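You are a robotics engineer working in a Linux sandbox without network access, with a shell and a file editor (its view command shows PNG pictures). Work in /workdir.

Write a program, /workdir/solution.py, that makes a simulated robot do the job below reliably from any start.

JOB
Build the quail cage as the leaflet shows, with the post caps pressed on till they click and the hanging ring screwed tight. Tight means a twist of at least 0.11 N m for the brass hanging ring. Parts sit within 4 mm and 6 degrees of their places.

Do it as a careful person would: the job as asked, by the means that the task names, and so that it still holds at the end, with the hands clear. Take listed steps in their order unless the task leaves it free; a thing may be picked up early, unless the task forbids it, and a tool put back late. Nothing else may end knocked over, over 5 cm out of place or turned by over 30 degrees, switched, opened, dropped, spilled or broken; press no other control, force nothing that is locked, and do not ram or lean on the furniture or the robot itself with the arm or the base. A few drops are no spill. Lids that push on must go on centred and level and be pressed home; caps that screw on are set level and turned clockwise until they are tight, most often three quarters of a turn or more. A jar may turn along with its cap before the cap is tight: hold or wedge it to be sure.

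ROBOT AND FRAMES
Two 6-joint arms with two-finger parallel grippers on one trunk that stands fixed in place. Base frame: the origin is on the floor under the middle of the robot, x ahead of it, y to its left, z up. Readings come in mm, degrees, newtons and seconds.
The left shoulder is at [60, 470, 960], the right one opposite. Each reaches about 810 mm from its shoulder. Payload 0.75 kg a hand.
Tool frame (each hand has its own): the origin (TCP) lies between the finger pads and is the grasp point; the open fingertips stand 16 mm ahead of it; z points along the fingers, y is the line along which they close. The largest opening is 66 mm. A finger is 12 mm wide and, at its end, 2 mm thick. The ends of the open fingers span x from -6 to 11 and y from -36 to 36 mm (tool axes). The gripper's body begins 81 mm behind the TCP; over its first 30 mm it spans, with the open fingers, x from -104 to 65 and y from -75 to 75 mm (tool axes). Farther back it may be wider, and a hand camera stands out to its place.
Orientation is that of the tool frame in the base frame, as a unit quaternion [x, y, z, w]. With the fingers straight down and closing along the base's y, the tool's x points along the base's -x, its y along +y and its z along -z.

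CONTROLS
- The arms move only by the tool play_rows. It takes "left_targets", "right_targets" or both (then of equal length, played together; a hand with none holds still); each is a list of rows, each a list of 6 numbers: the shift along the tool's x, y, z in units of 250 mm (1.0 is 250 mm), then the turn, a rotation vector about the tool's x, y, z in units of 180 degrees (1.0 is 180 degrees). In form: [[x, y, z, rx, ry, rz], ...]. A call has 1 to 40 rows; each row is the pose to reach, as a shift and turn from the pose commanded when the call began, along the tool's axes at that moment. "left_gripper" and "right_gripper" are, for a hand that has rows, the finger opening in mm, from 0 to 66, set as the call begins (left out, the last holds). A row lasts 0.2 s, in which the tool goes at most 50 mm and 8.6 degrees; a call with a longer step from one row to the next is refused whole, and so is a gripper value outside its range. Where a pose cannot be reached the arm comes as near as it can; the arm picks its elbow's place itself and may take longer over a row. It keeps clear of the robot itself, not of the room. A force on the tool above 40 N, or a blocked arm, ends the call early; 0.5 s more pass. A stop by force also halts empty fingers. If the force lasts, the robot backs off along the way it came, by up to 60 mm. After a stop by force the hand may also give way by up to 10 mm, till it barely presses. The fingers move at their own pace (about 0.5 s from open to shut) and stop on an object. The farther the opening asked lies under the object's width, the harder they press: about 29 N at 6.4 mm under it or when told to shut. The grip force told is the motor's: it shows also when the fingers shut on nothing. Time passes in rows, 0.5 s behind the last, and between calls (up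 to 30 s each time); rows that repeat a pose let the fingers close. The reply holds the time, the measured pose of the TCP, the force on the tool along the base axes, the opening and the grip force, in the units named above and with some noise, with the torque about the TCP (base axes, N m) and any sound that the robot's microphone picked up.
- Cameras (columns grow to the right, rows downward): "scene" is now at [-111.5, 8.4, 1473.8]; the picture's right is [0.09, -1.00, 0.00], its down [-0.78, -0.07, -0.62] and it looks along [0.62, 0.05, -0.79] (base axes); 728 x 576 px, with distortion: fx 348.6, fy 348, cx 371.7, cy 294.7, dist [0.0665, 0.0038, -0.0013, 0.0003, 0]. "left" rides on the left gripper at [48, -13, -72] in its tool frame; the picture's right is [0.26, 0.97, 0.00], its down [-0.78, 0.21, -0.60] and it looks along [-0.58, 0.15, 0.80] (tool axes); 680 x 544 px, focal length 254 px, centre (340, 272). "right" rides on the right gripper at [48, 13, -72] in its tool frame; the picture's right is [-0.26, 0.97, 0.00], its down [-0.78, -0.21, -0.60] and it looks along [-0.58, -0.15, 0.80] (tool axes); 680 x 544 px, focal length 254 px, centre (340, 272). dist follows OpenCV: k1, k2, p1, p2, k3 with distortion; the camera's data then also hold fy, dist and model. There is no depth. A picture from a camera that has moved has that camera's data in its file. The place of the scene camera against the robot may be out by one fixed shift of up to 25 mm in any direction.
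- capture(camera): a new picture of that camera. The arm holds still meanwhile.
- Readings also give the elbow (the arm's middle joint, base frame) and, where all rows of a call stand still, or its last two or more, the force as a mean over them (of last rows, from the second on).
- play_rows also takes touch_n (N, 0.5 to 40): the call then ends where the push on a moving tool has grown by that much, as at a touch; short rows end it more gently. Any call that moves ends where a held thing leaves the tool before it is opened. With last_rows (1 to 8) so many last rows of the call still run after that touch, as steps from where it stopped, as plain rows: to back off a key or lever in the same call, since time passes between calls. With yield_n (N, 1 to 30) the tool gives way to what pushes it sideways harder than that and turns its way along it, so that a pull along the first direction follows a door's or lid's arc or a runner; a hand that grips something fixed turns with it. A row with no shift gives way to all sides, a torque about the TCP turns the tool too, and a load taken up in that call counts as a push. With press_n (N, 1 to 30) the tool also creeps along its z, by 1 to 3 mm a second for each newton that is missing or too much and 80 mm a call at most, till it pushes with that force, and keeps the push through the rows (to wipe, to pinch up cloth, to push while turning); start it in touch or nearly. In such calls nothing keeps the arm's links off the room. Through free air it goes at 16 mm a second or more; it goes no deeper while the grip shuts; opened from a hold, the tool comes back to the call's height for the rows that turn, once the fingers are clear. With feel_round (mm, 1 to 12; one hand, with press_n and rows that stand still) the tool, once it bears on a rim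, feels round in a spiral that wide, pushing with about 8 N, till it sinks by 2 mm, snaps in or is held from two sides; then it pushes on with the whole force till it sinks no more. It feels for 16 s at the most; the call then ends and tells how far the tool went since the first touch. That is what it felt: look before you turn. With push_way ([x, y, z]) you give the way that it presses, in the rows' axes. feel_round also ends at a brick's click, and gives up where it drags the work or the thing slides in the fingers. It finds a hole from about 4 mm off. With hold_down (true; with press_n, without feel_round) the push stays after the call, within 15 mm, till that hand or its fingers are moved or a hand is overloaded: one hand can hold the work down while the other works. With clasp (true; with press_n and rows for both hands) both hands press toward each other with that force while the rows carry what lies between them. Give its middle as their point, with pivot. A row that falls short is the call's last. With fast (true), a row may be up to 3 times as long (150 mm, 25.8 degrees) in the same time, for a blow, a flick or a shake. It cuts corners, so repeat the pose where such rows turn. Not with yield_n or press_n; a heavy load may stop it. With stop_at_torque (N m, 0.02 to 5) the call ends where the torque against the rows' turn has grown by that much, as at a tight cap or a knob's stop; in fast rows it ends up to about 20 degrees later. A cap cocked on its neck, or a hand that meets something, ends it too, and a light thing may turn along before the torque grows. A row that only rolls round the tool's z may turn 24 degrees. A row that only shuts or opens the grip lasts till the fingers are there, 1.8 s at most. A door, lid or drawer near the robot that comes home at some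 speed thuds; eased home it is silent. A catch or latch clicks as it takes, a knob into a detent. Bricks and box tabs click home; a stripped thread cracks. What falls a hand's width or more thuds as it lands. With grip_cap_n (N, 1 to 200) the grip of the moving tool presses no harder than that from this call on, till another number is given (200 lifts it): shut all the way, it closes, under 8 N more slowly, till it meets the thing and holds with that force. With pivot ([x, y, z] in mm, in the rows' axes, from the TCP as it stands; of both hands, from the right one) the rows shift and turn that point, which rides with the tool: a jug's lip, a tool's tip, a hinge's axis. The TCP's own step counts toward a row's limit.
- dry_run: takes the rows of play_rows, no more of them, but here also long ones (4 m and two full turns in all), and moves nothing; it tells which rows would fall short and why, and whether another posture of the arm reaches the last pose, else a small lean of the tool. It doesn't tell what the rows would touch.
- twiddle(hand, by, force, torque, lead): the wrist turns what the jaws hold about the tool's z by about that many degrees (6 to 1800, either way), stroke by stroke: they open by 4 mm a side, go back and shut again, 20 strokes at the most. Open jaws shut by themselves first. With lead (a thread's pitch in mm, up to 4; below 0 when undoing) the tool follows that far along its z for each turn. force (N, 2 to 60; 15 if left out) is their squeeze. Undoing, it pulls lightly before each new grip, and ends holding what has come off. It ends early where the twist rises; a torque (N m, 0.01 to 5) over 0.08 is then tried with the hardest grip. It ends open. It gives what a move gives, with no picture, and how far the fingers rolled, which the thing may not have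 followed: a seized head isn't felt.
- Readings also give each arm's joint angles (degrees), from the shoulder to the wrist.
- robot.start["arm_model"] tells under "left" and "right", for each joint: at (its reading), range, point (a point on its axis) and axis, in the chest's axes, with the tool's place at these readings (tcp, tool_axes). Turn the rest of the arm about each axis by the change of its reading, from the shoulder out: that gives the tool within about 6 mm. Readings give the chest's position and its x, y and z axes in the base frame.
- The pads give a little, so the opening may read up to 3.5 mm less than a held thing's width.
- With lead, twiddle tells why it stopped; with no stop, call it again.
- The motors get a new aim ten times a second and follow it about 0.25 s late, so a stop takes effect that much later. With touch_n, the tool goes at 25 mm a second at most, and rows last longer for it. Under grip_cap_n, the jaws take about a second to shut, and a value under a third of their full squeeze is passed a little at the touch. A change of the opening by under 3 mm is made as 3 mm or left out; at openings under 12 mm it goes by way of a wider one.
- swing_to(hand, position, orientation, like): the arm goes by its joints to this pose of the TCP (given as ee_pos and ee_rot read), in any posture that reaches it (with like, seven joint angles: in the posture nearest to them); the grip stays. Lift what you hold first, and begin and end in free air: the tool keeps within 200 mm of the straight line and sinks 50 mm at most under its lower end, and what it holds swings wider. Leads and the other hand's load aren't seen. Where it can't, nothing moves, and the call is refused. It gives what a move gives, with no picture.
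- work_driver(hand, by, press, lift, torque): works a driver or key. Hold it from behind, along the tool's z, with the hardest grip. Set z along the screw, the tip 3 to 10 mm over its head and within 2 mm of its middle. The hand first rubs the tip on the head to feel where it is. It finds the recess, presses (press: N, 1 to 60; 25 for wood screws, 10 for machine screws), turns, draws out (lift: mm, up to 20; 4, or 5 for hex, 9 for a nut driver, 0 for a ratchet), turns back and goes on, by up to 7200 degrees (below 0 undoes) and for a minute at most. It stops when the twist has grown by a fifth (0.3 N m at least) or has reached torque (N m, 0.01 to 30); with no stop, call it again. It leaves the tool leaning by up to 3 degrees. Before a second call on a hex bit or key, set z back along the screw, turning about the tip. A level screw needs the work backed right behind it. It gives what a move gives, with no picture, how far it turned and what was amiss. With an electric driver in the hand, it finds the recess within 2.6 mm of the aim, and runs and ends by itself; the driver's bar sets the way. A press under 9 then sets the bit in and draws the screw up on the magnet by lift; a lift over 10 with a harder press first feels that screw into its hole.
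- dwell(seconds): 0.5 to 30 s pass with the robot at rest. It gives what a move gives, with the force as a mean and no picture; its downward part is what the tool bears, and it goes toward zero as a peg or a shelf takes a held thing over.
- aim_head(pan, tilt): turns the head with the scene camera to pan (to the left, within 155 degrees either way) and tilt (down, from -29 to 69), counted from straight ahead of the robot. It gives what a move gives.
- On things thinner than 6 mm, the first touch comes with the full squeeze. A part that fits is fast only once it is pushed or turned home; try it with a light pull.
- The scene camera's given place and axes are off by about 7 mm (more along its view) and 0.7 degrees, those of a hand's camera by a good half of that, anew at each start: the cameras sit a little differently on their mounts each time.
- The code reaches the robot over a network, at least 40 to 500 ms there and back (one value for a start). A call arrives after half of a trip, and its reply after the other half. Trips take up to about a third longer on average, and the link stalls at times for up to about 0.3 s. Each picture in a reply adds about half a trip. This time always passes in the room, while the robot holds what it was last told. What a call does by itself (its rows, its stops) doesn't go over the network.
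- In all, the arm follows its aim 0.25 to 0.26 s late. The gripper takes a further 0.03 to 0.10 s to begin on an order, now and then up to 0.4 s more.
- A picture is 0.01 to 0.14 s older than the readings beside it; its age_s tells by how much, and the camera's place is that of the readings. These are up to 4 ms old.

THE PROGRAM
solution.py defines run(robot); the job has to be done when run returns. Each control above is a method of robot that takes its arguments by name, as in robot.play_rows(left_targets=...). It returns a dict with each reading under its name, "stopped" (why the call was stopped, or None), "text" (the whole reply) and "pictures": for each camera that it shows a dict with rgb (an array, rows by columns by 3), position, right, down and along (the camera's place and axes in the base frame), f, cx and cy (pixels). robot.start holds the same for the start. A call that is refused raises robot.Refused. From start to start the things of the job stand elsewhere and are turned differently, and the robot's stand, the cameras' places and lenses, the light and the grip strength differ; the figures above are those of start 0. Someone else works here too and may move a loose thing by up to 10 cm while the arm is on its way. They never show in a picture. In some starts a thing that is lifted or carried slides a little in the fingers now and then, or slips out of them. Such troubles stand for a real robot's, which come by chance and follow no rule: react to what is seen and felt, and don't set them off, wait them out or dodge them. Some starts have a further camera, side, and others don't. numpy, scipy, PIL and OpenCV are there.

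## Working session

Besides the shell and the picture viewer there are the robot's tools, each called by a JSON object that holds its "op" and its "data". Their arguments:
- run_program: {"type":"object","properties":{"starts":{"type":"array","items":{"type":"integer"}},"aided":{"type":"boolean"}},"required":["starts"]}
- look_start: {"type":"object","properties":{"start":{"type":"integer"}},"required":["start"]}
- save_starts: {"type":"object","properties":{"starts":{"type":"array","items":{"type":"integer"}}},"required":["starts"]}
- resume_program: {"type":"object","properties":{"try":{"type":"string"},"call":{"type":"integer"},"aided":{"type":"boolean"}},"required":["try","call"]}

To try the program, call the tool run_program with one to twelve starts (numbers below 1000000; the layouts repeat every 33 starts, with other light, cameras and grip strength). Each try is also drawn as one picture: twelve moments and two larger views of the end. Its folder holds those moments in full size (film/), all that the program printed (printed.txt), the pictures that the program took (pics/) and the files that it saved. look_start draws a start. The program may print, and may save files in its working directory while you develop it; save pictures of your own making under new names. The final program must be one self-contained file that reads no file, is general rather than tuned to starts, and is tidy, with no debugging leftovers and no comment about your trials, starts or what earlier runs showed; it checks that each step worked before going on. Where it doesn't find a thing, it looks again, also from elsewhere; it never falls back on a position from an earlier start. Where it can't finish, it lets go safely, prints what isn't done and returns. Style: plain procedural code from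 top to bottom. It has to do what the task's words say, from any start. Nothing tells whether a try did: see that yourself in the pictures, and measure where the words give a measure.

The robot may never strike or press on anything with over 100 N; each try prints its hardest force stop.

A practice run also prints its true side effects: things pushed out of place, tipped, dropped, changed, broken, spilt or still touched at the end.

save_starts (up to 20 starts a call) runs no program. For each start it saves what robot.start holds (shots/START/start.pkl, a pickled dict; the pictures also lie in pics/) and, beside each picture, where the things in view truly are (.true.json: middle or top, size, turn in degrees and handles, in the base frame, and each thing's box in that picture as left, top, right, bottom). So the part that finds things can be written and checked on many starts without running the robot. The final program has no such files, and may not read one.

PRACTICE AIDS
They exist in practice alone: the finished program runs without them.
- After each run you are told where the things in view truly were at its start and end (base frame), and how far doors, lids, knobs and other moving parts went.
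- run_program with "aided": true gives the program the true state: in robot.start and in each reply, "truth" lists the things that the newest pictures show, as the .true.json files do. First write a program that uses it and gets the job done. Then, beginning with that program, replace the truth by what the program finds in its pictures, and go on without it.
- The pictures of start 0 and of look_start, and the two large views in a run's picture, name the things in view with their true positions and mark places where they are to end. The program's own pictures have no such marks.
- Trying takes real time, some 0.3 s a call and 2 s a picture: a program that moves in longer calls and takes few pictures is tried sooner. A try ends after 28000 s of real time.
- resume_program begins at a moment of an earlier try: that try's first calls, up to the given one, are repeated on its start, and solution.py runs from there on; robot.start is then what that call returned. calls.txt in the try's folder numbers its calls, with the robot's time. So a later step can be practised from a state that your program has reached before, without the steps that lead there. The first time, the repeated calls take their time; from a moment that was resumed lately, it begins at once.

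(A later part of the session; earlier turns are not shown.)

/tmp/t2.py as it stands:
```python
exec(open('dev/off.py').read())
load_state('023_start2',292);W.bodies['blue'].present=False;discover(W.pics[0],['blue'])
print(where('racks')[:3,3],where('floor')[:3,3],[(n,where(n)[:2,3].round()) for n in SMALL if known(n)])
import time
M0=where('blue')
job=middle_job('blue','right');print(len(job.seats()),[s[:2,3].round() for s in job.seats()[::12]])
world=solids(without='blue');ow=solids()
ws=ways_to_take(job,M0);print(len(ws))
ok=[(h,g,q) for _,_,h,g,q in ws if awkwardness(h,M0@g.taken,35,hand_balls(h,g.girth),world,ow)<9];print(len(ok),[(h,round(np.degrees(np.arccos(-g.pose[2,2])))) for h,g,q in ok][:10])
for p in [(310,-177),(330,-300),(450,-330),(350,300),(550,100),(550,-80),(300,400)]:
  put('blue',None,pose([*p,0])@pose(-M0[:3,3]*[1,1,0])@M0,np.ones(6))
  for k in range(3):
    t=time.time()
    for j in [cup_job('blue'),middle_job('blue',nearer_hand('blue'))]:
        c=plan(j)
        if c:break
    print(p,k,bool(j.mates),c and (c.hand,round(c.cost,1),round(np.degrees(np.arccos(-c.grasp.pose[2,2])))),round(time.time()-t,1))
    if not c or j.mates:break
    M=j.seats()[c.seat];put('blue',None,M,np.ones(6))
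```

```bash
cd /workdir; cat src/g_handle.py
```

```text
# ---------------------------------------------------------------- planning grasps

ROUND = range(0, 360, 15)
BACK = 45.0  # the length of the straight approach


def grasps_at(points, yaws, tilts, best_tilt, width, depth=9.0, rolls=(0, 180), cost=0.0, leans=(0,), pad=PAD_X,
              slack=18):
    """Grasps: tool poses in a part's frame, with their costs. The pads meet the points depth ahead of the TCP.
    A grasp may be taken with a lean to the side; the part then swings into line with the pads. The fingers come
    opened wide, need room for the opening girth, and leave ajar."""
    return [SimpleNamespace(pose=pose(point, R) @ pose([-pad, 0, -depth]), point=point, width=width, least=width - 5,
                            taken=pose(point, turn(lean * flat(0, 0, 0, yaw)[:3, 0]) @ R) @ pose([-pad, 0, -depth]),
                            wide=min(width + slack, 66), girth=min(width + slack, 66), ajar=min(width + 13, 66),
                            cost=cost + abs(tilt - best_tilt) / 60 + abs(point[0]) / 40 + abs(lean) / 12)
            for point in np.array(points, float) for yaw in yaws for tilt in tilts for lean in leans
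            for R in [pointing(yaw, tilt, roll) for roll in rolls]]


def make_grasps():
    """The grasps for each kind of part. Deep ones cost least, as a part may slide in the fingers."""
    grasps = {name: grasps_at([(0, 0, 14)], ROUND, (0, 10, 18, 24, 36), 0, 2 * r, leans=(0, -9, 9))
              + grasps_at([(0, 0, 24)], ROUND, (0, 10, 18, 24, 36, 48), 0, 2 * r, cost=1.2, leans=(0, -9, 9))
              + grasps_at([(0, 0, 24)], range(0, 360, 10), (44, 50, 56), 0, 2 * r, cost=2, slack=10)
              + grasps_at([(0, 0, 16)], ROUND, (60, 75, 90, 125, 140), 60, 2 * r, cost=3) for name, r in CUP_RADIUS.items()}
    grasps["post"] = [grasp for below, depth, cost in ((34, 6, 0), (22, 6, 0.3), (50, 10, 1.5)) for grasp in grasps_at(
        [(0, 0, POST_TOP - below)], range(0, 360, 90), range(0, 100, 10), 20, 22, depth, cost=cost)]
    for grasp in grasps["post"]:
        grasp.cost += 0.5 * (grasp.pose[2, 0] > 0.2)  # from above, the camera does not see the post's foot
    for name, h in PANEL_HEIGHT.items():
        grasps[name] = [grasp for depth, cost in ((-8, 0), (-2, 0.3), (11, 1.1))
                        for grasp in grasps_at([(x, 0, h - 6) for x in (0, -16, 16, -32, 32)], (0, 180),
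                                               range(0, 80, 10), 0, 6, depth, cost=cost, leans=(0, -6, 6, -12, 12))]
    grasps["roof"] = grasps_at([(0, 0, 61)], ROUND, range(0, 90, 10), 0, 25, 6)
    grasps["cap"] = (grasps_at([(0, 0, 12)], ROUND, range(0, 141, 8), 48, 20.5, 11)
                     + grasps_at([(0, 0, 15.5)], ROUND, [90], 90, 31.5, 10, (90, 270), 1.5))
    grasps["ring"] = (grasps_at([(0, 0, EYE_MIDDLE)], (90, 270), range(54, 141, 6), 64, 2 * (EYE + WIRE), 12)
                      + grasps_at([(0, 0, 7)], (90, 270), range(60, 141, 10), 105, 2 * BARREL[0], 10, cost=0.3)
                      + grasps_at([(0, 0, 9)], (0, 180), (0,), 0, 2 * BARREL[0], 10, (0,), pad=0.7))
    grasps["presser"] = [grasp for yaw in ROUND for tilt in range(0, 36, 6) for grasp in grasps_at(
        [carry(flat(0, 0, 25.5, yaw), [-tilt / 10, 0, 0])], [yaw], [tilt], -10, 12.5, 16, (90, 270), slack=0)]
    grasps["peg"] = grasps_at([(0, 0, POST_TOP + 11)], ROUND, range(0, 60, 10), 0, 9.6, 10, range(0, 360, 90), slack=28)
    grasps["peg"] = [grasp for grasp in grasps["peg"] if abs(grasp.pose[2, 1]) < 0.4]
    return grasps


def pinches(name, hand):
    """Shallow, narrow grasps from all sides, for a cap or the ring that lies where the proper ones have no room.
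    The best are those that meet the part with the middle of both pads."""
    M, world, grasps = where(name), solids(without=name), []
    points = carry(M, [(0, 0, z) for z in ((6, 10, EYE_MIDDLE) if name == "ring" else (8, 12, 15, 18))])
    for grasp in grasps_at(points, range(0, 360, 10), range(0, 57, 7), 0, 0, 12.5, leans=(0, -10, 10, -20, 20)):
        if reach(hand, grasp.taken) is not None:
            x, y, z = carry(inv(grasp.taken) @ M, W.shapes[kind(name)].hull).T
            near, miss = (np.abs(x - PAD_X) < 9) & (z < 19), np.hypot(np.abs(x - PAD_X).clip(1.5) - 1.5, z.clip(12) - 12)
            ends = y[near].min(), y[near].max()
            tool, width = grasp.taken @ pose([0, np.mean(ends), 0]), np.ptp(ends)
            balls = hand_balls(hand, width + 8)
            gap = gaps(world, np.c_[carry(tool, balls[:, :3]), balls[:, 3]]).min()
            cost = 0.4 * sum(miss[near & (np.abs(y - end) < 0.15)].min() for end in ends) + 0.5 * max(2 - gap, 0)
            grasps.append(SimpleNamespace(pose=inv(M) @ tool, taken=inv(M) @ tool, point=carry(inv(M) @ tool, TIPS[0]),
                                          width=width, least=12, wide=width + 8, girth=width - 6, ajar=width + 13, cost=cost))
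    return grasps


def awkwardness(hand, tool, rise, on_tool, world, open_world=None):
    """The cost of working at a tool pose, coming along the fingers and leaving upward or the reverse."""
    poses = [tool, lifted(tool, rise), lifted(tool, rise / 2)] + [tool @ pose([0, 0, -d]) for d in (BACK, 15, 30)]
    postures, gap = [], 25.0
    for M in poses:
        postures.append(reach(hand, M))
        if postures[-1] is None or np.abs(postures[-1] - postures[0]).max() > 75:
            return np.inf
    for k, q in enumerate(postures):
        gap = min(gap, room(hand, q, on_tool, world if k in (1, 2) or open_world is None else open_world))
        if gap < 1.0:
            return np.inf
    return max(map(strain, postures)) + max(1 - gap / 10, 0)


def drop_for(hand, grasp, job, seat, world):
    """The cost of bringing a part in this grasp to a seat, and the least height over it to let go at."""
    tool, on_tool = seat @ grasp.pose, hand_balls(hand, grasp.ajar)
    q, options = reach(hand, lifted(tool, job.hover)), [(np.inf, 0)]
    for drop in job.drops if q is not None else ():
        if drop / 30 < min(options)[0]:
            options.append((awkwardness(hand, lifted(tool, drop), job.hover - drop, on_tool, world) + drop / 30, drop))
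    return (*min(options), q)


def seat_for(hand, grasp, job, world, start, memory):
    """The cheapest seat for a part that is brought from the posture start: cost, the seat's number, and the
    height to let go at. For screwing, the wrist is best wound back."""
    options = [(np.inf, 0, 0)]
    for k, seat in enumerate(job.seats()):
        key = hand, grasp.ajar, np.rint(seat @ grasp.pose * [20, 20, 20, 0.5]).astype(int).tobytes()
        if key not in memory:
            memory[key] = drop_for(hand, grasp, job, seat, world)
        cost, drop, q = memory[key]
        if cost < np.inf:
            way = (SENSE[hand] * q[5] + 171) / 100 if job.fasten is screw_on else np.abs(q - start).sum() / 1200
            options.append((cost + way, k, drop))
    return min(options)


def ways_to_take(job, M, grasps=None):
    """The hands and grasps, cheapest first, that may take a part lying at the pose M, judged by reach alone."""
    options = []
    for grasp in filter(job.suits, grasps or W.grasps[kind(job.name)]):
        tool = M @ grasp.taken
        if abs(tool[2, 1]) < 0.4 and tool[2, 2] < 0.02:
            failures = sum(np.trace(tool[:3, :3].T @ R) > 2.85 for R in W.failed.get(job.name, ()))
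            cost, postures = grasp.cost + 3 * abs(tool[2, 1]) + failures, [(hand, reach(hand, tool)) for hand in HANDS]
            options += [(cost + strain(q), cost, hand, grasp, q) for hand, q in postures if q is not None]
    return sorted(options, key=lambda option: option[0])


def rise_of(name):
    """How far a part is lifted straight up to come free."""
    return 45 if name in PANELS else 35


def plan(job):
    """The best hand and grasp for taking a part to one of the job's seats, or None."""
    name, best, memory = job.name, None, {}
    M, world, open_world = where(name), solids(without=name), solids()
    for least, cost, hand, grasp, q in ways_to_take(job, M, job.grasps and job.grasps()):
        if best and least > best.cost - 0.25:
            break
        cost += awkwardness(hand, M @ grasp.taken, rise_of(name), hand_balls(hand, grasp.girth), world,
                            world if name in CAPS + ["ring"] else open_world)
        if cost < (best.cost if best else np.inf):
            placing, seat, drop = seat_for(hand, grasp, job, world, q, memory)
            if cost + placing < (best.cost if best else np.inf):
                best = SimpleNamespace(cost=cost + placing, hand=hand, grasp=grasp, seat=seat, drop=drop)
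    return best


# ---------------------------------------------------------------- taking and setting down

def landmarks():
    """The parts by which the cage is told, the plainest first."""
    return [name for name in ["roof", *WELLS, *POSTS] if name in W.placed and known(name)] + ["floor"]


def tie_pegs():
    """Notes that the pegs stand in the holes of the roof."""
    for post in POSTS:
        (M, by_post), (roof, by_roof) = locate(post), locate("roof")
        peg = carry(M, (POST_TOP + ROOF_PLATE) * UP)
        J = speeds(by_post - by_roof, peg)[:2]
        gain = W.P @ J.T @ inv(J @ W.P @ J.T + 0.5 * np.eye(2))
        W.x += gain @ min(carry(roof, HOLES) - peg, key=norm)[:2]
        W.P -= gain @ J @ W.P


def shaken(share):
    """Allows for the cage sliding on the table, and for its posts and roof shifting in their play."""
    for name in landmarks():
        if name == "floor":
            loosen(name, share * np.array([2.8, 2.8, 0, 0, 0, 1.4]))
        elif name not in WELLS:
            loosen(name, share * np.array([0.1, 0.1, 0.1, 0.7, 0.7, 0.5] if name in POSTS else [1, 1, 0.3, 0.1, 0.1, 0.4]))
    if "roof" in W.placed:
        tie_pegs()


def spot(name, cameras, spread):
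    """Looks at a part, and at the cage if the part is on it or both cameras look. Tells whether the part was seen."""
    loosen(name, spread)
    names = [name]
    if len(cameras) > 1 or "floor" in family_line(name):
        shaken(0.15)
        names = list(dict.fromkeys(landmarks() + names))
    suspects = [body for body in dict.fromkeys(["floor", name]) if body in names and W.bodies[body].parent != "racks"]
    return found(look(cameras, names, suspects)[name])


def note_rest(name, parent, M):
    """Remembers a pose at which a part may be found if it gets lost."""
    W.rests[name] = [(parent, inv(where(parent)) @ M)] + W.rests.get(name, [])[:1]


def lose(name):
    """Forgets where a part is, and looks for it in the last pictures."""
    note_rest(name, W.bodies[name].parent, where(name))
    W.hints, W.bodies[name].present = [where(name)[:3, 3]], False
    W.hints += discover(W.pics[-1], [name])


def take(name, hand, grasp):
    """Closes the fingers, which stand open before the part, on it."""
    arm = W.arm[hand]
    for distance in (BACK, 22):
        if distance < BACK:
            slide(hand, where(name) @ grasp.taken @ pose([0, 0, -distance]))
        loose = W.bodies[name].parent is None
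        if not spot(name, [hand], NUDGE if loose else NUDGE / 2) and loose:
            lose(name)
            raise Trouble(f"the {name} is not where it was")
    tool = where(name) @ grasp.taken
    W.failed[name] = W.failed.get(name, []) + [tool[:3, :3]]  # till the part has been delivered
    settle(hand, tool @ pose([0, 0, -16]), TIPS, 1.5, 2)
    slide(hand, tool, 0.2)
    if settle(hand, tool, TIPS, 0.9, 3) > 4:
        raise Trouble(f"the {hand} hand does not get at the {name}")
    set_fingers(hand, 0)
    if not max(grasp.least, 2) < arm.opening < grasp.width + 4:
        lose(name)
        raise Trouble(f"the fingers missed the {name}")
    note_rest(name, W.bodies[name].parent, where(name))
    arm.home, local = W.rests[name][0], inv(where(hand)) @ where(name)
    point, across = carry(local, grasp.point), local[:3, :3] @ grasp.pose[:3, 1]
    R = turn(np.degrees(cross(across, np.array([0, 1.0, 0])))) @ local[:3, :3]
    arm.held, arm.grasp = name, grasp
    put(name, hand, pose(point * [1, 0, 1] - R @ grasp.point, R), [1, 0.4, 1, 1, 1.5, 1])


def grasp_in(hand):
    """The grasp as the hand has it now."""
    return SimpleNamespace(pose=inv(where(W.arm[hand].held)) @ where(hand), ajar=W.arm[hand].grasp.ajar)


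def post_observer(hand, job, grasp, number, drop, afresh=False):
    """Takes the other hand to where it will see the part go in."""
    seat = job.seats()[number]
    poses = [lifted(seat, job.entry + 7), lifted(seat, job.hover), lifted(seat, drop), where(job.name)]
    tools = [M @ grasp.pose for M in poses]
    postures = [backward(hand, tool) for tool in tools + [tools[2] @ pose([0, 0, -BACK])]]
    busy = [arm_balls(hand, q, hand_balls(hand, grasp.ajar)) for q in postures if q is not None]
    keys = carry(lifted(seat, job.entry), job.keys)
    subjects = {mate: subject_at(keys[[norm(keys - where(mate)[:3, 3], axis=1).argmin()]], where(mate),
                                 [1.5, 1.5, 1, 0.5, 0.5, 0.7]) for mate in job.mates}
    subjects[job.name] = subject_at(keys, tools[0], [1.5, 1.5, 1.5, 0.5, 2.5, 0.5])
    watch(OTHER[hand], subjects, busy or [other_balls(OTHER[hand])], {job.name: poses[0]}, afresh)


def check_grip(hand):
    if W.arm[hand].opening < 2:
        raise Trouble(f"the {W.arm[hand].held} has slipped out")


def home_of(hand):
    """The pose from which the held part was taken."""
    parent, local = W.arm[hand].home
    return where(parent) @ local


def lift(hand, rise):
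    """Lifts what the hand holds. A nearly straight arm draws in a little meanwhile, so that its shoulder turns too:
    the friction of the elbow alone would read as a great force."""
    tool, start = where(hand), angles(hand)
    inward = unit((SHOULDER[hand] - tool[:3, 3]) * [1, 1, 0])
    for back in range(9):
        end = pose(back * inward + rise * UP) @ tool
        q = backward(hand, end)
        if q is not None and (start[2] > 50 or q[1] < start[1] - 1.8):
            break
    slide(hand, end, 0.2, free=False)


def fetch(job, choice):
    """Takes a part and lifts it free."""
    name, hand, grasp = job.name, choice.hand, choice.grasp
    tool = where(name) @ grasp.taken
    make_way(hand, [tool, tool @ pose([0, 0, -BACK]), lifted(tool, rise_of(name))])
    travel(hand, reach(hand, tool @ pose([0, 0, -BACK])), grasp.wide)
    if job.mates:
        post_observer(hand, job, grasp, choice.seat, choice.drop)
    take(name, hand, grasp)
    W.arm[hand].job = job
    if not has_entered(job):
        lift(hand, rise_of(name))


def tool_for(hand, seat):
    """The tool pose that has the held part at the seat."""
    return seat @ grasp_in(hand).pose


def height_over(name, seat):
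    return where(name)[2, 3] - seat[2, 3]


def lower(hand, job, seat, end):
    """Lowers the held part in steps to the height end over its seat. Returns the height at which it came to rest."""
    height = min(height_over(job.name, seat), job.entry + 5)
    for _ in range(24):
        rest = height_over(job.name, seat)
        if rest < end + 0.8 or rest - height > (job.push if rest < job.entry - 3 else 5):
            break
        step = 20 if rest < job.entry - 10 and rest - height < 3 else 3.5
        height = max(height - step, min(height - 2.5, end + 1))
        slide(hand, tool_for(hand, lifted(seat, height)), 0.2, free=height > job.entry + 1)
    return height_over(job.name, seat)


def keys_off(job, seat):
    """By how much each of a part's keys is off its place on a seat."""
    return carry(where(job.name), job.keys) - carry(seat, job.keys)


def sight(hand, job, number, drop, afresh):
    """Looks at the held part and its mates, from further sides until the other hand's camera has seen them and,
    if afresh, until a new side changes little."""
    for count in range(3 + afresh if job.mates else 1):
        check_grip(hand)
        if job.mates and (afresh or count):
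            post_observer(hand, job, grasp_in(hand), number, drop, afresh=True)
        before = keys_off(job, job.seats()[number])
        spot(job.name, [OTHER[hand], hand] if job.mates else [hand], SLIP * 0.7)
        change = norm((keys_off(job, job.seats()[number]) - before)[:, :2], axis=1).max()
        seen = job.mates and found(W.shares[OTHER[hand]][job.name]) and sum(
            found(best_share(mate), 0.4) for mate in job.mates) >= len(job.mates) / 2
        if seen and (change < 1.6 or not afresh):
            return


def carry_over(hand, job):
    """Carries the held part to above the best seat. Returns the seat's number and the height to let go at."""
    check_grip(hand)
    spot(job.name, [hand], SLIP)
    world = solids(without=job.name)
    if has_entered(job):
        return nearest_seat(job), drop_for(hand, grasp_in(hand), job, job.seats()[nearest_seat(job)], world)[1]
    cost, number, drop = seat_for(hand, grasp_in(hand), job, world, angles(hand), {})
    if cost == np.inf:
        cost, number, drop = seat_for(hand, W.arm[hand].grasp, job, world, angles(hand), {})
    goal = reach(hand, tool_for(hand, lifted(job.seats()[number], job.hover))) if cost < np.inf else None
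    if goal is None:
        raise Trouble(f"the {job.name} cannot be brought to its place")
    tool = tool_for(hand, lifted(job.seats()[number], drop))
    make_way(hand, [forward(hand, goal), tool, tool @ pose([0, 0, -BACK])])
    travel(hand, goal)
    return number, drop


def go_on(hand, job, number, drop):
    """Looks whether a wide part has entered at all of its keys, as it may just have swung in the fingers, and if so
    lowers it on. Returns its height."""
    loosen(job.name, SLIP)
    sight(hand, job, number, drop, False)
    seat = job.seats()[number]
    miss = keys_off(job, seat)
    if miss[:, 2].max() > job.entry - 5 or norm(miss[:, :2], axis=1).max() > 6:
        return job.entry
    return lower(hand, job, seat, drop)


def set_down(hand, job):
    """Carries the held part to a seat and lowers it in. What has gone in deep is never pulled out again, as the
    cage would come along. Returns the seat's number."""
    name, wide = job.name, len(job.keys) > 1
    number, drop = carry_over(hand, job)
    note_rest(name, job.base, job.seats()[number])
    sight(hand, job, number, drop, False)
    for count in range(6):
        rest = height_over(name, job.seats()[number])
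        if job.mates and rest > job.entry - 1:
            if not W.arm[hand].anchored or count:
                anchor(hand)
            slide(hand, tool_for(hand, lifted(job.seats()[number], job.entry + 7)))
        if job.mates:
            sight(hand, job, number, drop, bool(rest > job.entry - 1 and wide or count in (2, 4)))
        seat, keys = job.seats()[number], carry(inv(grasp_in(hand).pose), job.keys)
        cost, least, _ = drop_for(hand, grasp_in(hand), job, seat, solids(without=name))
        drop = least if cost < np.inf else drop
        if rest > job.entry - 1:
            settle(hand, tool_for(hand, lifted(seat, job.entry + 5)), keys, 0.8 if job.mates else 2, 4)
        rest = lower(hand, job, seat, max(drop, job.entry - 11) if wide and rest > job.entry - 7 else drop)
        if wide and rest < job.entry - 3:
            rest = go_on(hand, job, number, drop)
        deep = rest < job.entry - 14
        down = rest < drop + (3 if job.mates else 12) or deep and (rest < 60 or count > 1)
        if job.fasten(hand, job, seat) if job.fasten else down:
            return nearest_seat(job) if job.fasten else number
        clearance = 1 if deep else job.entry + 10 - keys_off(job, seat)[:, 2].min()
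        slide(hand, lifted(where(hand), clearance), 0.2, free=False)
        shaken(1)
        loosen(name, 0.6 * SLID)
    raise Trouble(f"the {name} does not go into its place")


def inspect(hand, job, spread):
    """Looks, if need be from further sides, whether a part that this hand has let go lies where it is thought to."""
    name, other = job.name, OTHER[hand]
    if not job.mates:
        return spot(name, [hand], spread)
    for count in range(3):
        if count:
            subject = subject_at(carry(where(name), job.keys), where(name), [2, 2, 4, 1, 1, 1])
            watch(other, {name: subject}, [other_balls(other)], {}, True)
        spot(name, [other, hand], spread)
        if found(W.shares[other][name] if name in PANELS else best_share(name), 0.5):
            return True
    return found(best_share(name), 0.6)


def let_go(hand, job, seat):
    """Opens the fingers, draws them back and looks whether the part has stayed."""
    arm, name = W.arm[hand], job.name
    set_fingers(hand, max(arm.grasp.ajar, arm.opening + 8))
    arm.held = None
    put(name, job.base, inv(where(job.base)) @ seat, job.play)
    slide(hand, where(hand) @ pose([0, 0, -BACK]), free=False)
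    anchor(hand)
    shaken(1 if job.mates else 0)
    if name not in W.fastened and not inspect(hand, job, np.multiply(job.play, 0.5)):
        lose(name)
        hunt([name], W.hints)


def nearest_seat(job):
    return np.argmin([norm(turn_of(seat[:3, :3] @ where(job.name)[:3, :3].T)) for seat in job.seats()])


def misfit(job):
    """How far (mm) the part is off the nearest of its seats: to the side, and in height."""
    points = np.vstack([job.keys, job.keys[0] + 30 * UP])
    misses = [np.abs(carry(where(job.name), points) - carry(seat, points)) for seat in job.seats()]
    miss = min(misses, key=np.sum)
    return norm(miss[:, :2], axis=1).max(), miss[:, 2].max()


def has_entered(job):
    """Whether a part is on its way into its mates."""
    return bool(job.mates) and np.less(misfit(job), (8, job.entry - 1)).all()


def bring(job, choice):
    """Takes a part and sets it down on one of the job's seats."""
    if not holder(job.name):
        fetch(job, choice)
    hand = holder(job.name)
    number = set_down(hand, job)
    let_go(hand, job, job.seats()[number])


def push_home(job):
    """Takes hold of a part that has stuck on its way in, and pushes it on."""
    seat, top = job.seats()[nearest_seat(job)], where(job.name)
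    rest = height_over(job.name, seat)
    choice = plan(SimpleNamespace(**{**vars(job), "seats": lambda: [seat], "hover": rest + 1,
                                     "drops": [drop for drop in job.drops if drop < rest - 3]}))
    if choice:
        hand, tool = choice.hand, top @ choice.grasp.taken @ pose([0, 0, -BACK])
        make_way(hand, [tool, top @ choice.grasp.taken, seat @ choice.grasp.pose])
        travel(hand, reach(hand, tool), choice.grasp.wide)
        take(job.name, hand, choice.grasp)
        W.arm[hand].job = job
        lower(hand, job, seat, choice.drop - 3)
        let_go(hand, job, seat)


def sits(job):
    """Whether a part is in its seat. If it has only gone in part of the way, it is pushed home first."""
    if holder(job.name) or not job.mates:
        return False
    for allowed in (3.5, 6):
        aside, height = misfit(job)
        if aside < 6 and allowed < height < job.entry - 2 and not job.fasten:
            push_home(job)
    aside, height = misfit(job)
    return job.name in W.fastened if job.fasten else aside < 6 and height < max(7, job.entry - 14)


def deliver(name, stages):
    """Does the first of the jobs that stages() gives. The later ones lay the part so that earlier ones can be done."""
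    allowed = 9
    for _ in range(5):
        hunt([name], W.hints)
        jobs = stages()
        if sits(jobs[0]):
            return
        for rank, job in enumerate(jobs[:allowed]):
            choice = None if holder(name) else plan(job)
            if choice or holder(name) and job.suits(W.arm[holder(name)].grasp) and rank == W.rank:
                break
        else:
            break
        W.rank, allowed = rank, max(rank, 1)
        bring(job, choice)
        W.failed.pop(name, None)
        if rank == 0 and not job.mates:
            return
    raise Trouble(f"no grasp brings the {name} to its place")
```

```bash
cd /workdir; cat src/z_run.py; cat dev/t2.py; cat dev/hook.py; cat build.sh
```

```text
# ---------------------------------------------------------------- the whole job

def begin(robot):
    start = robot.start
    W.robot, W.x, W.P, W.bodies, W.arm = robot, np.zeros(0), np.zeros((0, 0)), {}, {}
    W.placed, W.fastened, W.capped, W.post_at, W.rank, W.clicks = [], [], [], {}, 0, 0
    W.pics, W.shares, W.hints, W.rests, W.failed = [], {}, [], {}, {}
    W.shapes, W.grasps, W.dice = make_shapes(), make_grasps(), np.random.default_rng(0)
    W.gain = {camera: np.ones(3) for camera in HANDS + ("scene",)}
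    put("trunk", None, np.eye(4), np.zeros(6))
    for hand in HANDS:
        q = joints_read(hand, start)
        mount = inv(forward(hand, q, False)) @ camera_pose(start["pictures"][hand])
        W.arm[hand] = SimpleNamespace(
            q=q, aim=q, way=np.zeros(6, int), lag=LAG.copy(), local_lag=0 * LAG, anchored=False, held=None, grasp=None,
            home=None, job=None, opening=start[hand + "_opening"], lens=lens_of(hand, start["pictures"][hand]),
            mount=mount, offset=new_block(JOINT_OFFSET), play=new_block(JOINT_PLAY))
        put(hand + " base", None, pose(SHOULDER[hand]), [4.5, 4.5, 4, 0.35, 0.35, 0])
        put(hand + " eye", hand, mount, [4.5, 4.5, 5.5, 0.35, 0.35, 0.35])
    for hand in HANDS:
        fit(develop(hand, start["pictures"][hand]), hand)
        W.arm[hand].lens.hidden = finger_mask(W.arm[hand].lens)


def overview():
    """A picture of the scene camera in which the racks are found; if need be, the head is turned."""
    for pan, tilt in ((None, None), (0, 48), (18, 55), (-18, 55)):
        if pan is not None:
            order("aim_head", pan=pan, tilt=tilt)
        data = capture("scene")
        put("scene eye", None, camera_pose(data), [14, 14, 14, 0.7, 0.7, 0.7])
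        pic = develop("scene", data)
        if find_racks(pic):
            return pic
    raise Trouble("the racks are not found")


def survey():
    """Finds all parts, and with them the errors of the arms."""
    for hand in HANDS:
        anchor(hand)
        rise = line(hand, where(hand), lifted(where(hand), 1040 - where(hand)[2, 3]))
        if rise and where(hand)[2, 3] < 1020:
            drive(hand, rise)
        park(hand)
    pic = overview()
    for name in ("roof", "floor"):
        discover(pic, [name])
    hunt(PARTS, [place for name in ("cap", "dish", "blue") for place in blobs(pic, name)], first=HANDS * 3)
    W.site = building_place()


def make_room():
    """Clears the floor's way. Each arm gets a cap, and the ring goes to the arm that can stand over the roof."""
    hands = {"ring": min(HANDS, key=lambda hand: distance_from(hand, W.site[:3, 3]))}
    for hand in HANDS:
        spare = [cap for cap in CAPS if cap not in hands]
        hands[min(spare, key=lambda cap: distance_from(hand, where(cap)[:3, 3]))] = hand
    for name in sorted(SMALL, key=lambda name: (name in hands, name not in WELLS)):
        with suppress(Trouble):
            attempt(clear_away, name, hands.get(name))
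        if holder(name):
            withdraw(holder(name))


def free_hand(hand):
    """After a step that did not work, lets go of what has gone in and takes the hand out of touch."""
    arm = W.arm[hand]
    if arm.held and arm.opening < 2:
        name, arm.held = arm.held, None
        W.hints, W.bodies[name].present = [where(name)[:3, 3]], False
        W.bodies[name].parent = None
    if arm.held and has_entered(arm.job):
        let_go(hand, arm.job, where(arm.held))
    if arm.held and norm((where(arm.held) - home_of(hand))[:3, 3] * [0.3, 0.3, 1]) < 12:
        let_go(hand, home_job(hand), home_of(hand))
    if not arm.held and arm.opening < 60:
        set_fingers(hand, min(arm.opening + 14, 66))
    if room(hand, angles(hand), tool_balls(hand), solids(without=hand)) < 12:
        up, back = lifted(where(hand), 25), where(hand) @ pose([0, 0, -30])
        ends = [end for end in ((up, back) if arm.held else (back, up)) if line(hand, where(hand), end)]
        if ends:
            slide(hand, ends[0], free=False)
    if not arm.anchored:
        anchor(hand)


def grip_anew(hand):
    """Puts down a part that the hand could not deliver as it holds it. A panel would fall over, so it is only
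    stood up between the loosened fingers and taken again."""
    arm, job = W.arm[hand], down_job(hand)
    if job.name == "roof":
        return put_back(hand)
    if job.name not in PANELS:
        return bring(job, None)
    seat = job.seats()[set_down(hand, job)]
    set_fingers(hand, 12)
    slide(hand, seat @ arm.grasp.pose, 0.2, free=False)
    settle(hand, seat @ arm.grasp.pose, TIPS, 1.5, 2)
    set_fingers(hand, 0)
    put(job.name, hand, inv(where(hand)) @ seat, SLID + 0.3)
    slide(hand, lifted(where(hand), 35), 0.2, free=False)


def attempt(step, *arguments):
    """Does a step, with up to five more tries."""
    for count in range(5):
        try:
            return step(*arguments)
        except Trouble as trouble:
            print("Trying again:", trouble)
        for hand in HANDS:
            with suppress(Trouble):
                free_hand(hand)
                if count % 2 and W.arm[hand].held:
                    grip_anew(hand)
    return step(*arguments)


def build():
    """The steps of the leaflet, in its order."""
    attempt(draw_floor)
    W.placed.append("floor")
    for name in WELLS:
        attempt(place_cup, name)
    for _ in POSTS:
        attempt(place_post)
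    for side in ("left", "back", "right"):
        attempt(place_wall, side)
    attempt(place, panel_job("gate", SIDES["front"]))
    attempt(place, panel_job("door", SIDES["front"], PANEL_HEIGHT["gate"]))
    attempt(place_roof)
    W.clicks = 0
    for _ in CAPS:
        attempt(place_cap)
    attempt(place_ring)


def put_back(hand):
    bring(home_job(hand), None)


def withdraw(hand):
    """Lets go of all that a hand holds, and takes it clear of the cage."""
    arm = W.arm[hand]
    for way in (free_hand, put_back, grip_anew):
        if arm.held:
            with suppress(Trouble):
                way(hand)
    for _ in range(3):
        with suppress(Trouble):
            if arm.held:
                set_fingers(hand, min(arm.opening + 13, 66))
                W.bodies[arm.held].present, arm.held = False, None
            free_hand(hand)
            return park(hand)
    print(f"Not done: the {hand} hand could not be taken clear")


def run(robot):
    begin(robot)
    try:
        attempt(survey)
        make_room()
        build()
    except Trouble as trouble:
        print(f"Stopped, as {trouble}. Not done:", ", ".join(name for name in PARTS if name not in W.placed))
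    for hand in sorted(HANDS, key=lambda side: not W.arm[side].held):
        withdraw(hand)
def dev_build(STOP):
    if 'floor' not in W.placed:
        make_room();attempt(draw_floor);W.placed.append('floor')
    if STOP=='floor':return
    if STOP!='ring':
        for name in WELLS:
            if name not in W.placed:attempt(place_cup,name)
    for _ in range(4-len(W.post_at)):attempt(place_post)
    if STOP!='ring':
        for side in list(SIDES)[sum(name in W.placed for name in PANELS):3]:attempt(place_wall,side)
        for job in (panel_job("gate",SIDES["front"]),panel_job("door",SIDES["front"],PANEL_HEIGHT["gate"])):
            if job.name not in W.placed:attempt(place,job)
    if 'roof' not in W.placed:attempt(place_roof)
    W.clicks=0
    if STOP!='ring':
        for _ in range(4-len(W.capped)):attempt(place_cap)
    attempt(place_ring)
def dev_run(robot):
    STOP=os.environ.get('STOP','@STOP@');DV.quiet=@QUIET@
    if not RESUME:
        begin(robot);attempt(survey)
        for h in HANDS:say(h,W.x[W.arm[h].offset],W.x[W.bodies[h+' base'].block],W.x[W.bodies[h+' eye'].block])
        say('racks',where('racks')[:2,3],'floor',where('floor')[:2,3],round(yaw_of(where('floor'))),'site',W.site[:2,3],round(yaw_of(W.site)))
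    if STOP=='survey':return
    try:dev_build(STOP)
    except Trouble as t:print('STOPPED AS',t);say(traceback.format_exc())
    for hand in sorted(HANDS, key=lambda side: not W.arm[side].held):withdraw(hand)
# ---- development instrumentation (never in the final file)
import pickle,time,traceback,os
np.set_printoptions(precision=2,suppress=True,linewidth=200)
DV=SimpleNamespace(n=0,log=[],truth={},last={},t0=time.time(),quiet=False)
class Proxy:
    def __init__(s,r):s.r=r;s.start=r.start;s.Refused=r.Refused
    def __getattr__(s,k):
        def f(**a):
            r=getattr(s.r,k)(**a);DV.n+=1
            if r.get('truth'):
                DV.truth=r['truth']
                for t in DV.truth:
                    if sum(w in t['name'] for w in('floor','cup','dish','gate','door','roof','ring')):
                        o=DV.last.get(t['name']);DV.last[t['name']]=t
                        if o and (norm(np.subtract(o['centre'],t['centre']))>6 or abs(wrap(o['yaw']-t['yaw']))>6) and not any(a.held and TN[kind(a.held)] in t['name'] for a in W.arm.values()):say('MOVED',t['name'],o['centre'],o['yaw'],t['centre'],t['yaw'])
            if r.get('stopped'):say('STOPPED',k,r['stopped'])
            t=r.get('text','')
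            for w in('heard','click','thud','crack','sound'):
                if w in t:say('SOUND',[l for l in t.split('\n') if w in l]);break
            return r
        return f
_print=print
def say(*a):
    with open('log.txt','a') as f:_print(f'[{DV.n} {getattr(W,"reply",{}).get("clock",0):.0f}s]',*a,file=f)
def print(*a,**k):say('PRINT',*a);_print(f'[{DV.n}]',*a,flush=True)
def off6(M,G):return np.r_[(M-G)[:3,3],turn_of(M[:3,:3]@G[:3,:3].T)].round(1)
def wrap_(name,after=None,before=None):
    f=globals()[name]
    def g(*a,**k):
        b=before(*a,**k) if before else None
        r=f(*a,**k)
        if after:after(r,b,*a,**k)
        return r
    globals()[name]=g
def overlay(pic,names=None,sc=1):
    im=cv2.resize(np.clip(pic.rgb,0,255).astype(np.uint8)[:,:,::-1],None,fx=sc,fy=sc,interpolation=cv2.INTER_CUBIC);C=where(pic.eye);w=solids();b=arm_balls_seen(pic.camera)
    for n in names or [n for n in W.bodies if known(n)]:
        v=visible_edges(pic,C,n,where(n),w,b)
        if not len(v.u):continue
        o,c=edge_offsets(pic,v,1.)
        for p,ok in zip(v.u,(c>0)&(abs(o)<1)):cv2.circle(im,tuple(int(a) for a in np.rint((p+.5)*sc-.5)),1 if sc>1 else 0,(0,255,0) if ok else (255,0,255),-1)
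    return im
def state():return {**{k:v for k,v in vars(W).items() if k not in('robot','shapes','grasps','pics','reply')},'arm':{h:SimpleNamespace(**{**vars(a),'job':None}) for h,a in W.arm.items()}}
def ck(tag):
    pickle.dump((DV.n,state()),open(f'ck_{DV.n}.pkl','wb'));say('CK',tag,'wall %.0f cpu %.0f'%(time.time()-DV.t0,time.process_time()))
TN=dict(floor='floor',roof='roof',dish='dish',blue='blue',yellow='yellow',post='corner post',wall='wall',gate='gate',door='door',cap='cap',ring='ring')
def tr(names):
    out=[]
    for n in names:
        if not known(n) or len(names)>12:continue
        h=W.shapes[kind(n)].hull;c=carry(where(n),(h.min(0)+h.max(0))/2)
        T=[t for t in DV.truth if TN[kind(n)] in t['name']]
        if T:
            t=min(T,key=lambda t:norm(c-t['centre']))
            if norm(c-t['centre'])<40:out.append(f"{n}{(c-t['centre']).round(1)}t{t['tilt']}/{np.degrees(np.arccos(min(where(n)[2,2],1))):.1f}")
    if out:say('      est-true',*out)
def _look(r,b,cams,names,suspects=()):
    say('look',''.join(c[0] for c in cams),' '.join(f"{k.replace(' ','')}={v*100:.0f}" for k,v in r.items() if v is not None),*[f'{n}:{off6(where(n),M)}' for n,M in b[0].items() if abs(off6(where(n),M)).max()>1.5 and len(names)<12])
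    tr(names)
    for i,p in enumerate(W.pics):
        k=DV.n-len(W.pics)+1+i;cv2.imwrite(f'o_{k:04d}.jpg',overlay(p,list(r),2),[1,75])
    open(f'st_{DV.n}.pkl','wb').write(pickle.dumps((DV.n,pickle.loads(b[1]),cams,names,suspects)))
wrap_('shift',lambda r,b,n,*a:say('    try slid',n,off6(where(n),b)),lambda n,*a:where(n))
wrap_('look',_look,lambda cams,names,suspects=():({n:where(n) for n in names},pickle.dumps(state())))
def _disc(r,b,pic,names):
    new=[n for n in b if known(n)]
    if b:say('  discover',pic.camera,*[f'{n}{where(n)[:3,3].round()}' for n in new],'scans',*DV.scans)
    DV.scans=[]
DV.scans=[]
wrap_('discover',_disc,lambda pic,names:missing(names))
wrap_('scan',lambda r,b,pic,n,s:r[0] and DV.scans.append(f'{n[:3]}{r[0]*100:.0f}'))
def _drive(r,b,hand,path,pace=0,opening=None,free=True):
    a=W.arm[hand];DV.log.append((DV.n,hand,b,a.q.copy(),a.aim.copy(),a.way.copy(),free,a.held,path[-1]-joint_error(hand),W.reply[hand+'_force'],W.reply[hand+'_wrist_torque']))
    if not DV.quiet:say(' ',hand[0],forward(hand,path[-1])[:3,3].round(1),'err',off6(where(hand),forward(hand,path[-1])),'F',W.reply[hand+'_force'],'' if free else 'c')
wrap_('drive',_drive,lambda hand,*a,**k:(W.arm[hand].q.copy(),W.arm[hand].aim.copy()))
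wrap_('set_fingers',lambda r,b,h,o:say('  fingers',o,W.arm[h].opening,W.reply[h+'_finger_force']))
wrap_('anchor',lambda r,b,h:say('  anchor',h,W.arm[h].q-W.arm[h].aim))
wrap_('plan',lambda c,b,job,*a:say('plan',job.name,c and (c.hand,float(round(c.cost,2)),'tilt',int(np.degrees(np.arccos(-c.grasp.pose[2,2]))+.5),'w',c.grasp.width,c.grasp.point,'drop',c.drop)))
wrap_('press',lambda r,b,h,t,f:say('  pressed',f,off6(where(h),t),W.reply[h+'_force'],W.arm[h].opening,'clicks',W.clicks))
wrap_('hand_over',lambda r,b,n,*a:say('presser',n,r[0],int(np.degrees(np.arccos(-r[1].pose[2,2]))+.5)))
wrap_('pegs_fit',lambda r,b:say('pegs_fit',r,*[f'{W.post_at[c][-1]}{lean_at(c)[:2].round(1)}' for c in range(4)]))
wrap_('stroke',lambda r,b,h,s,*a:say('stroke',a,'%.0f'%r[0],r[1],'tips over knob %.1f'%(carry(where(h),[0,0,16])[2]-s[2,3])))
wrap_('grip_anew',None,lambda h:say('GRIP ANEW',W.arm[h].held))
wrap_('roll_to',lambda r,b,h,*a,**k:say('  roll',a,k,r,'q5 %.0f'%W.arm[h].q[5],off6(where(h),b)[:3],W.reply[h+'_wrist_torque'],W.reply[h+'_force']),lambda h,*a,**k:where(h))
wrap_('sits',lambda r,b,j:j.mates and not holder(j.name) and misfit(j)[0]<60 and say('  sits',j.name,r,np.round(misfit(j),1)))
wrap_('go_on',lambda r,b,*a:say('  go_on %.1f'%r))
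wrap_('lower',lambda r,b,*a:say('  lowered to %.1f'%r))
wrap_('attempt',None,lambda f,*a:ck(f.__name__+' '+' '.join(str(getattr(x,'name',x)) for x in a)))
def run(robot):
    _dog(DOG);robot=Proxy(robot)
    try:
        if RESUME:
            DV.n,st=pickle.load(open(RESUME,'rb'));vars(W).update(st);W.robot=robot;W.shapes=make_shapes();W.grasps=make_grasps();W.reply=robot.start
            for k,v in dict(rests={},fastened=[],capped=[],shares={},pics=[],rank=0,clicks=0,failed={}).items():vars(W).setdefault(k,v)
            for a in W.arm.values():vars(a).setdefault('home',None);vars(a).setdefault('job',None)
            if 'floor' not in W.placed:W.post_at={};W.site=building_place()
        dev_run(robot)
        print('FINISHED')
    except Exception as e:say(traceback.format_exc());print("END",repr(e))
    finally:
        pickle.dump(DV.log,open('log.pkl','wb'));ck('end')
#!/bin/bash
# build.sh            -> final file;  [STOP=..] [QUIET=0] build.sh main.py [checkpoint] -> development build
cd /workdir
if [ -z "$1" ]; then cat src/*.py | sed -e :a -e '/^\n*$/{$d;N;ba' -e '}' > solution.py
else (cat src/*.py dev/dog.py dev/tru.py dev/hook.py; echo "DOG=${DOG:-4500};RESUME='${2:+/workdir/$2}'"; sed "s/@STOP@/$STOP/;s/@QUIET@/${QUIET:-0}/" $1) > solution.py; fi
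python3 -m py_compile solution.py
```

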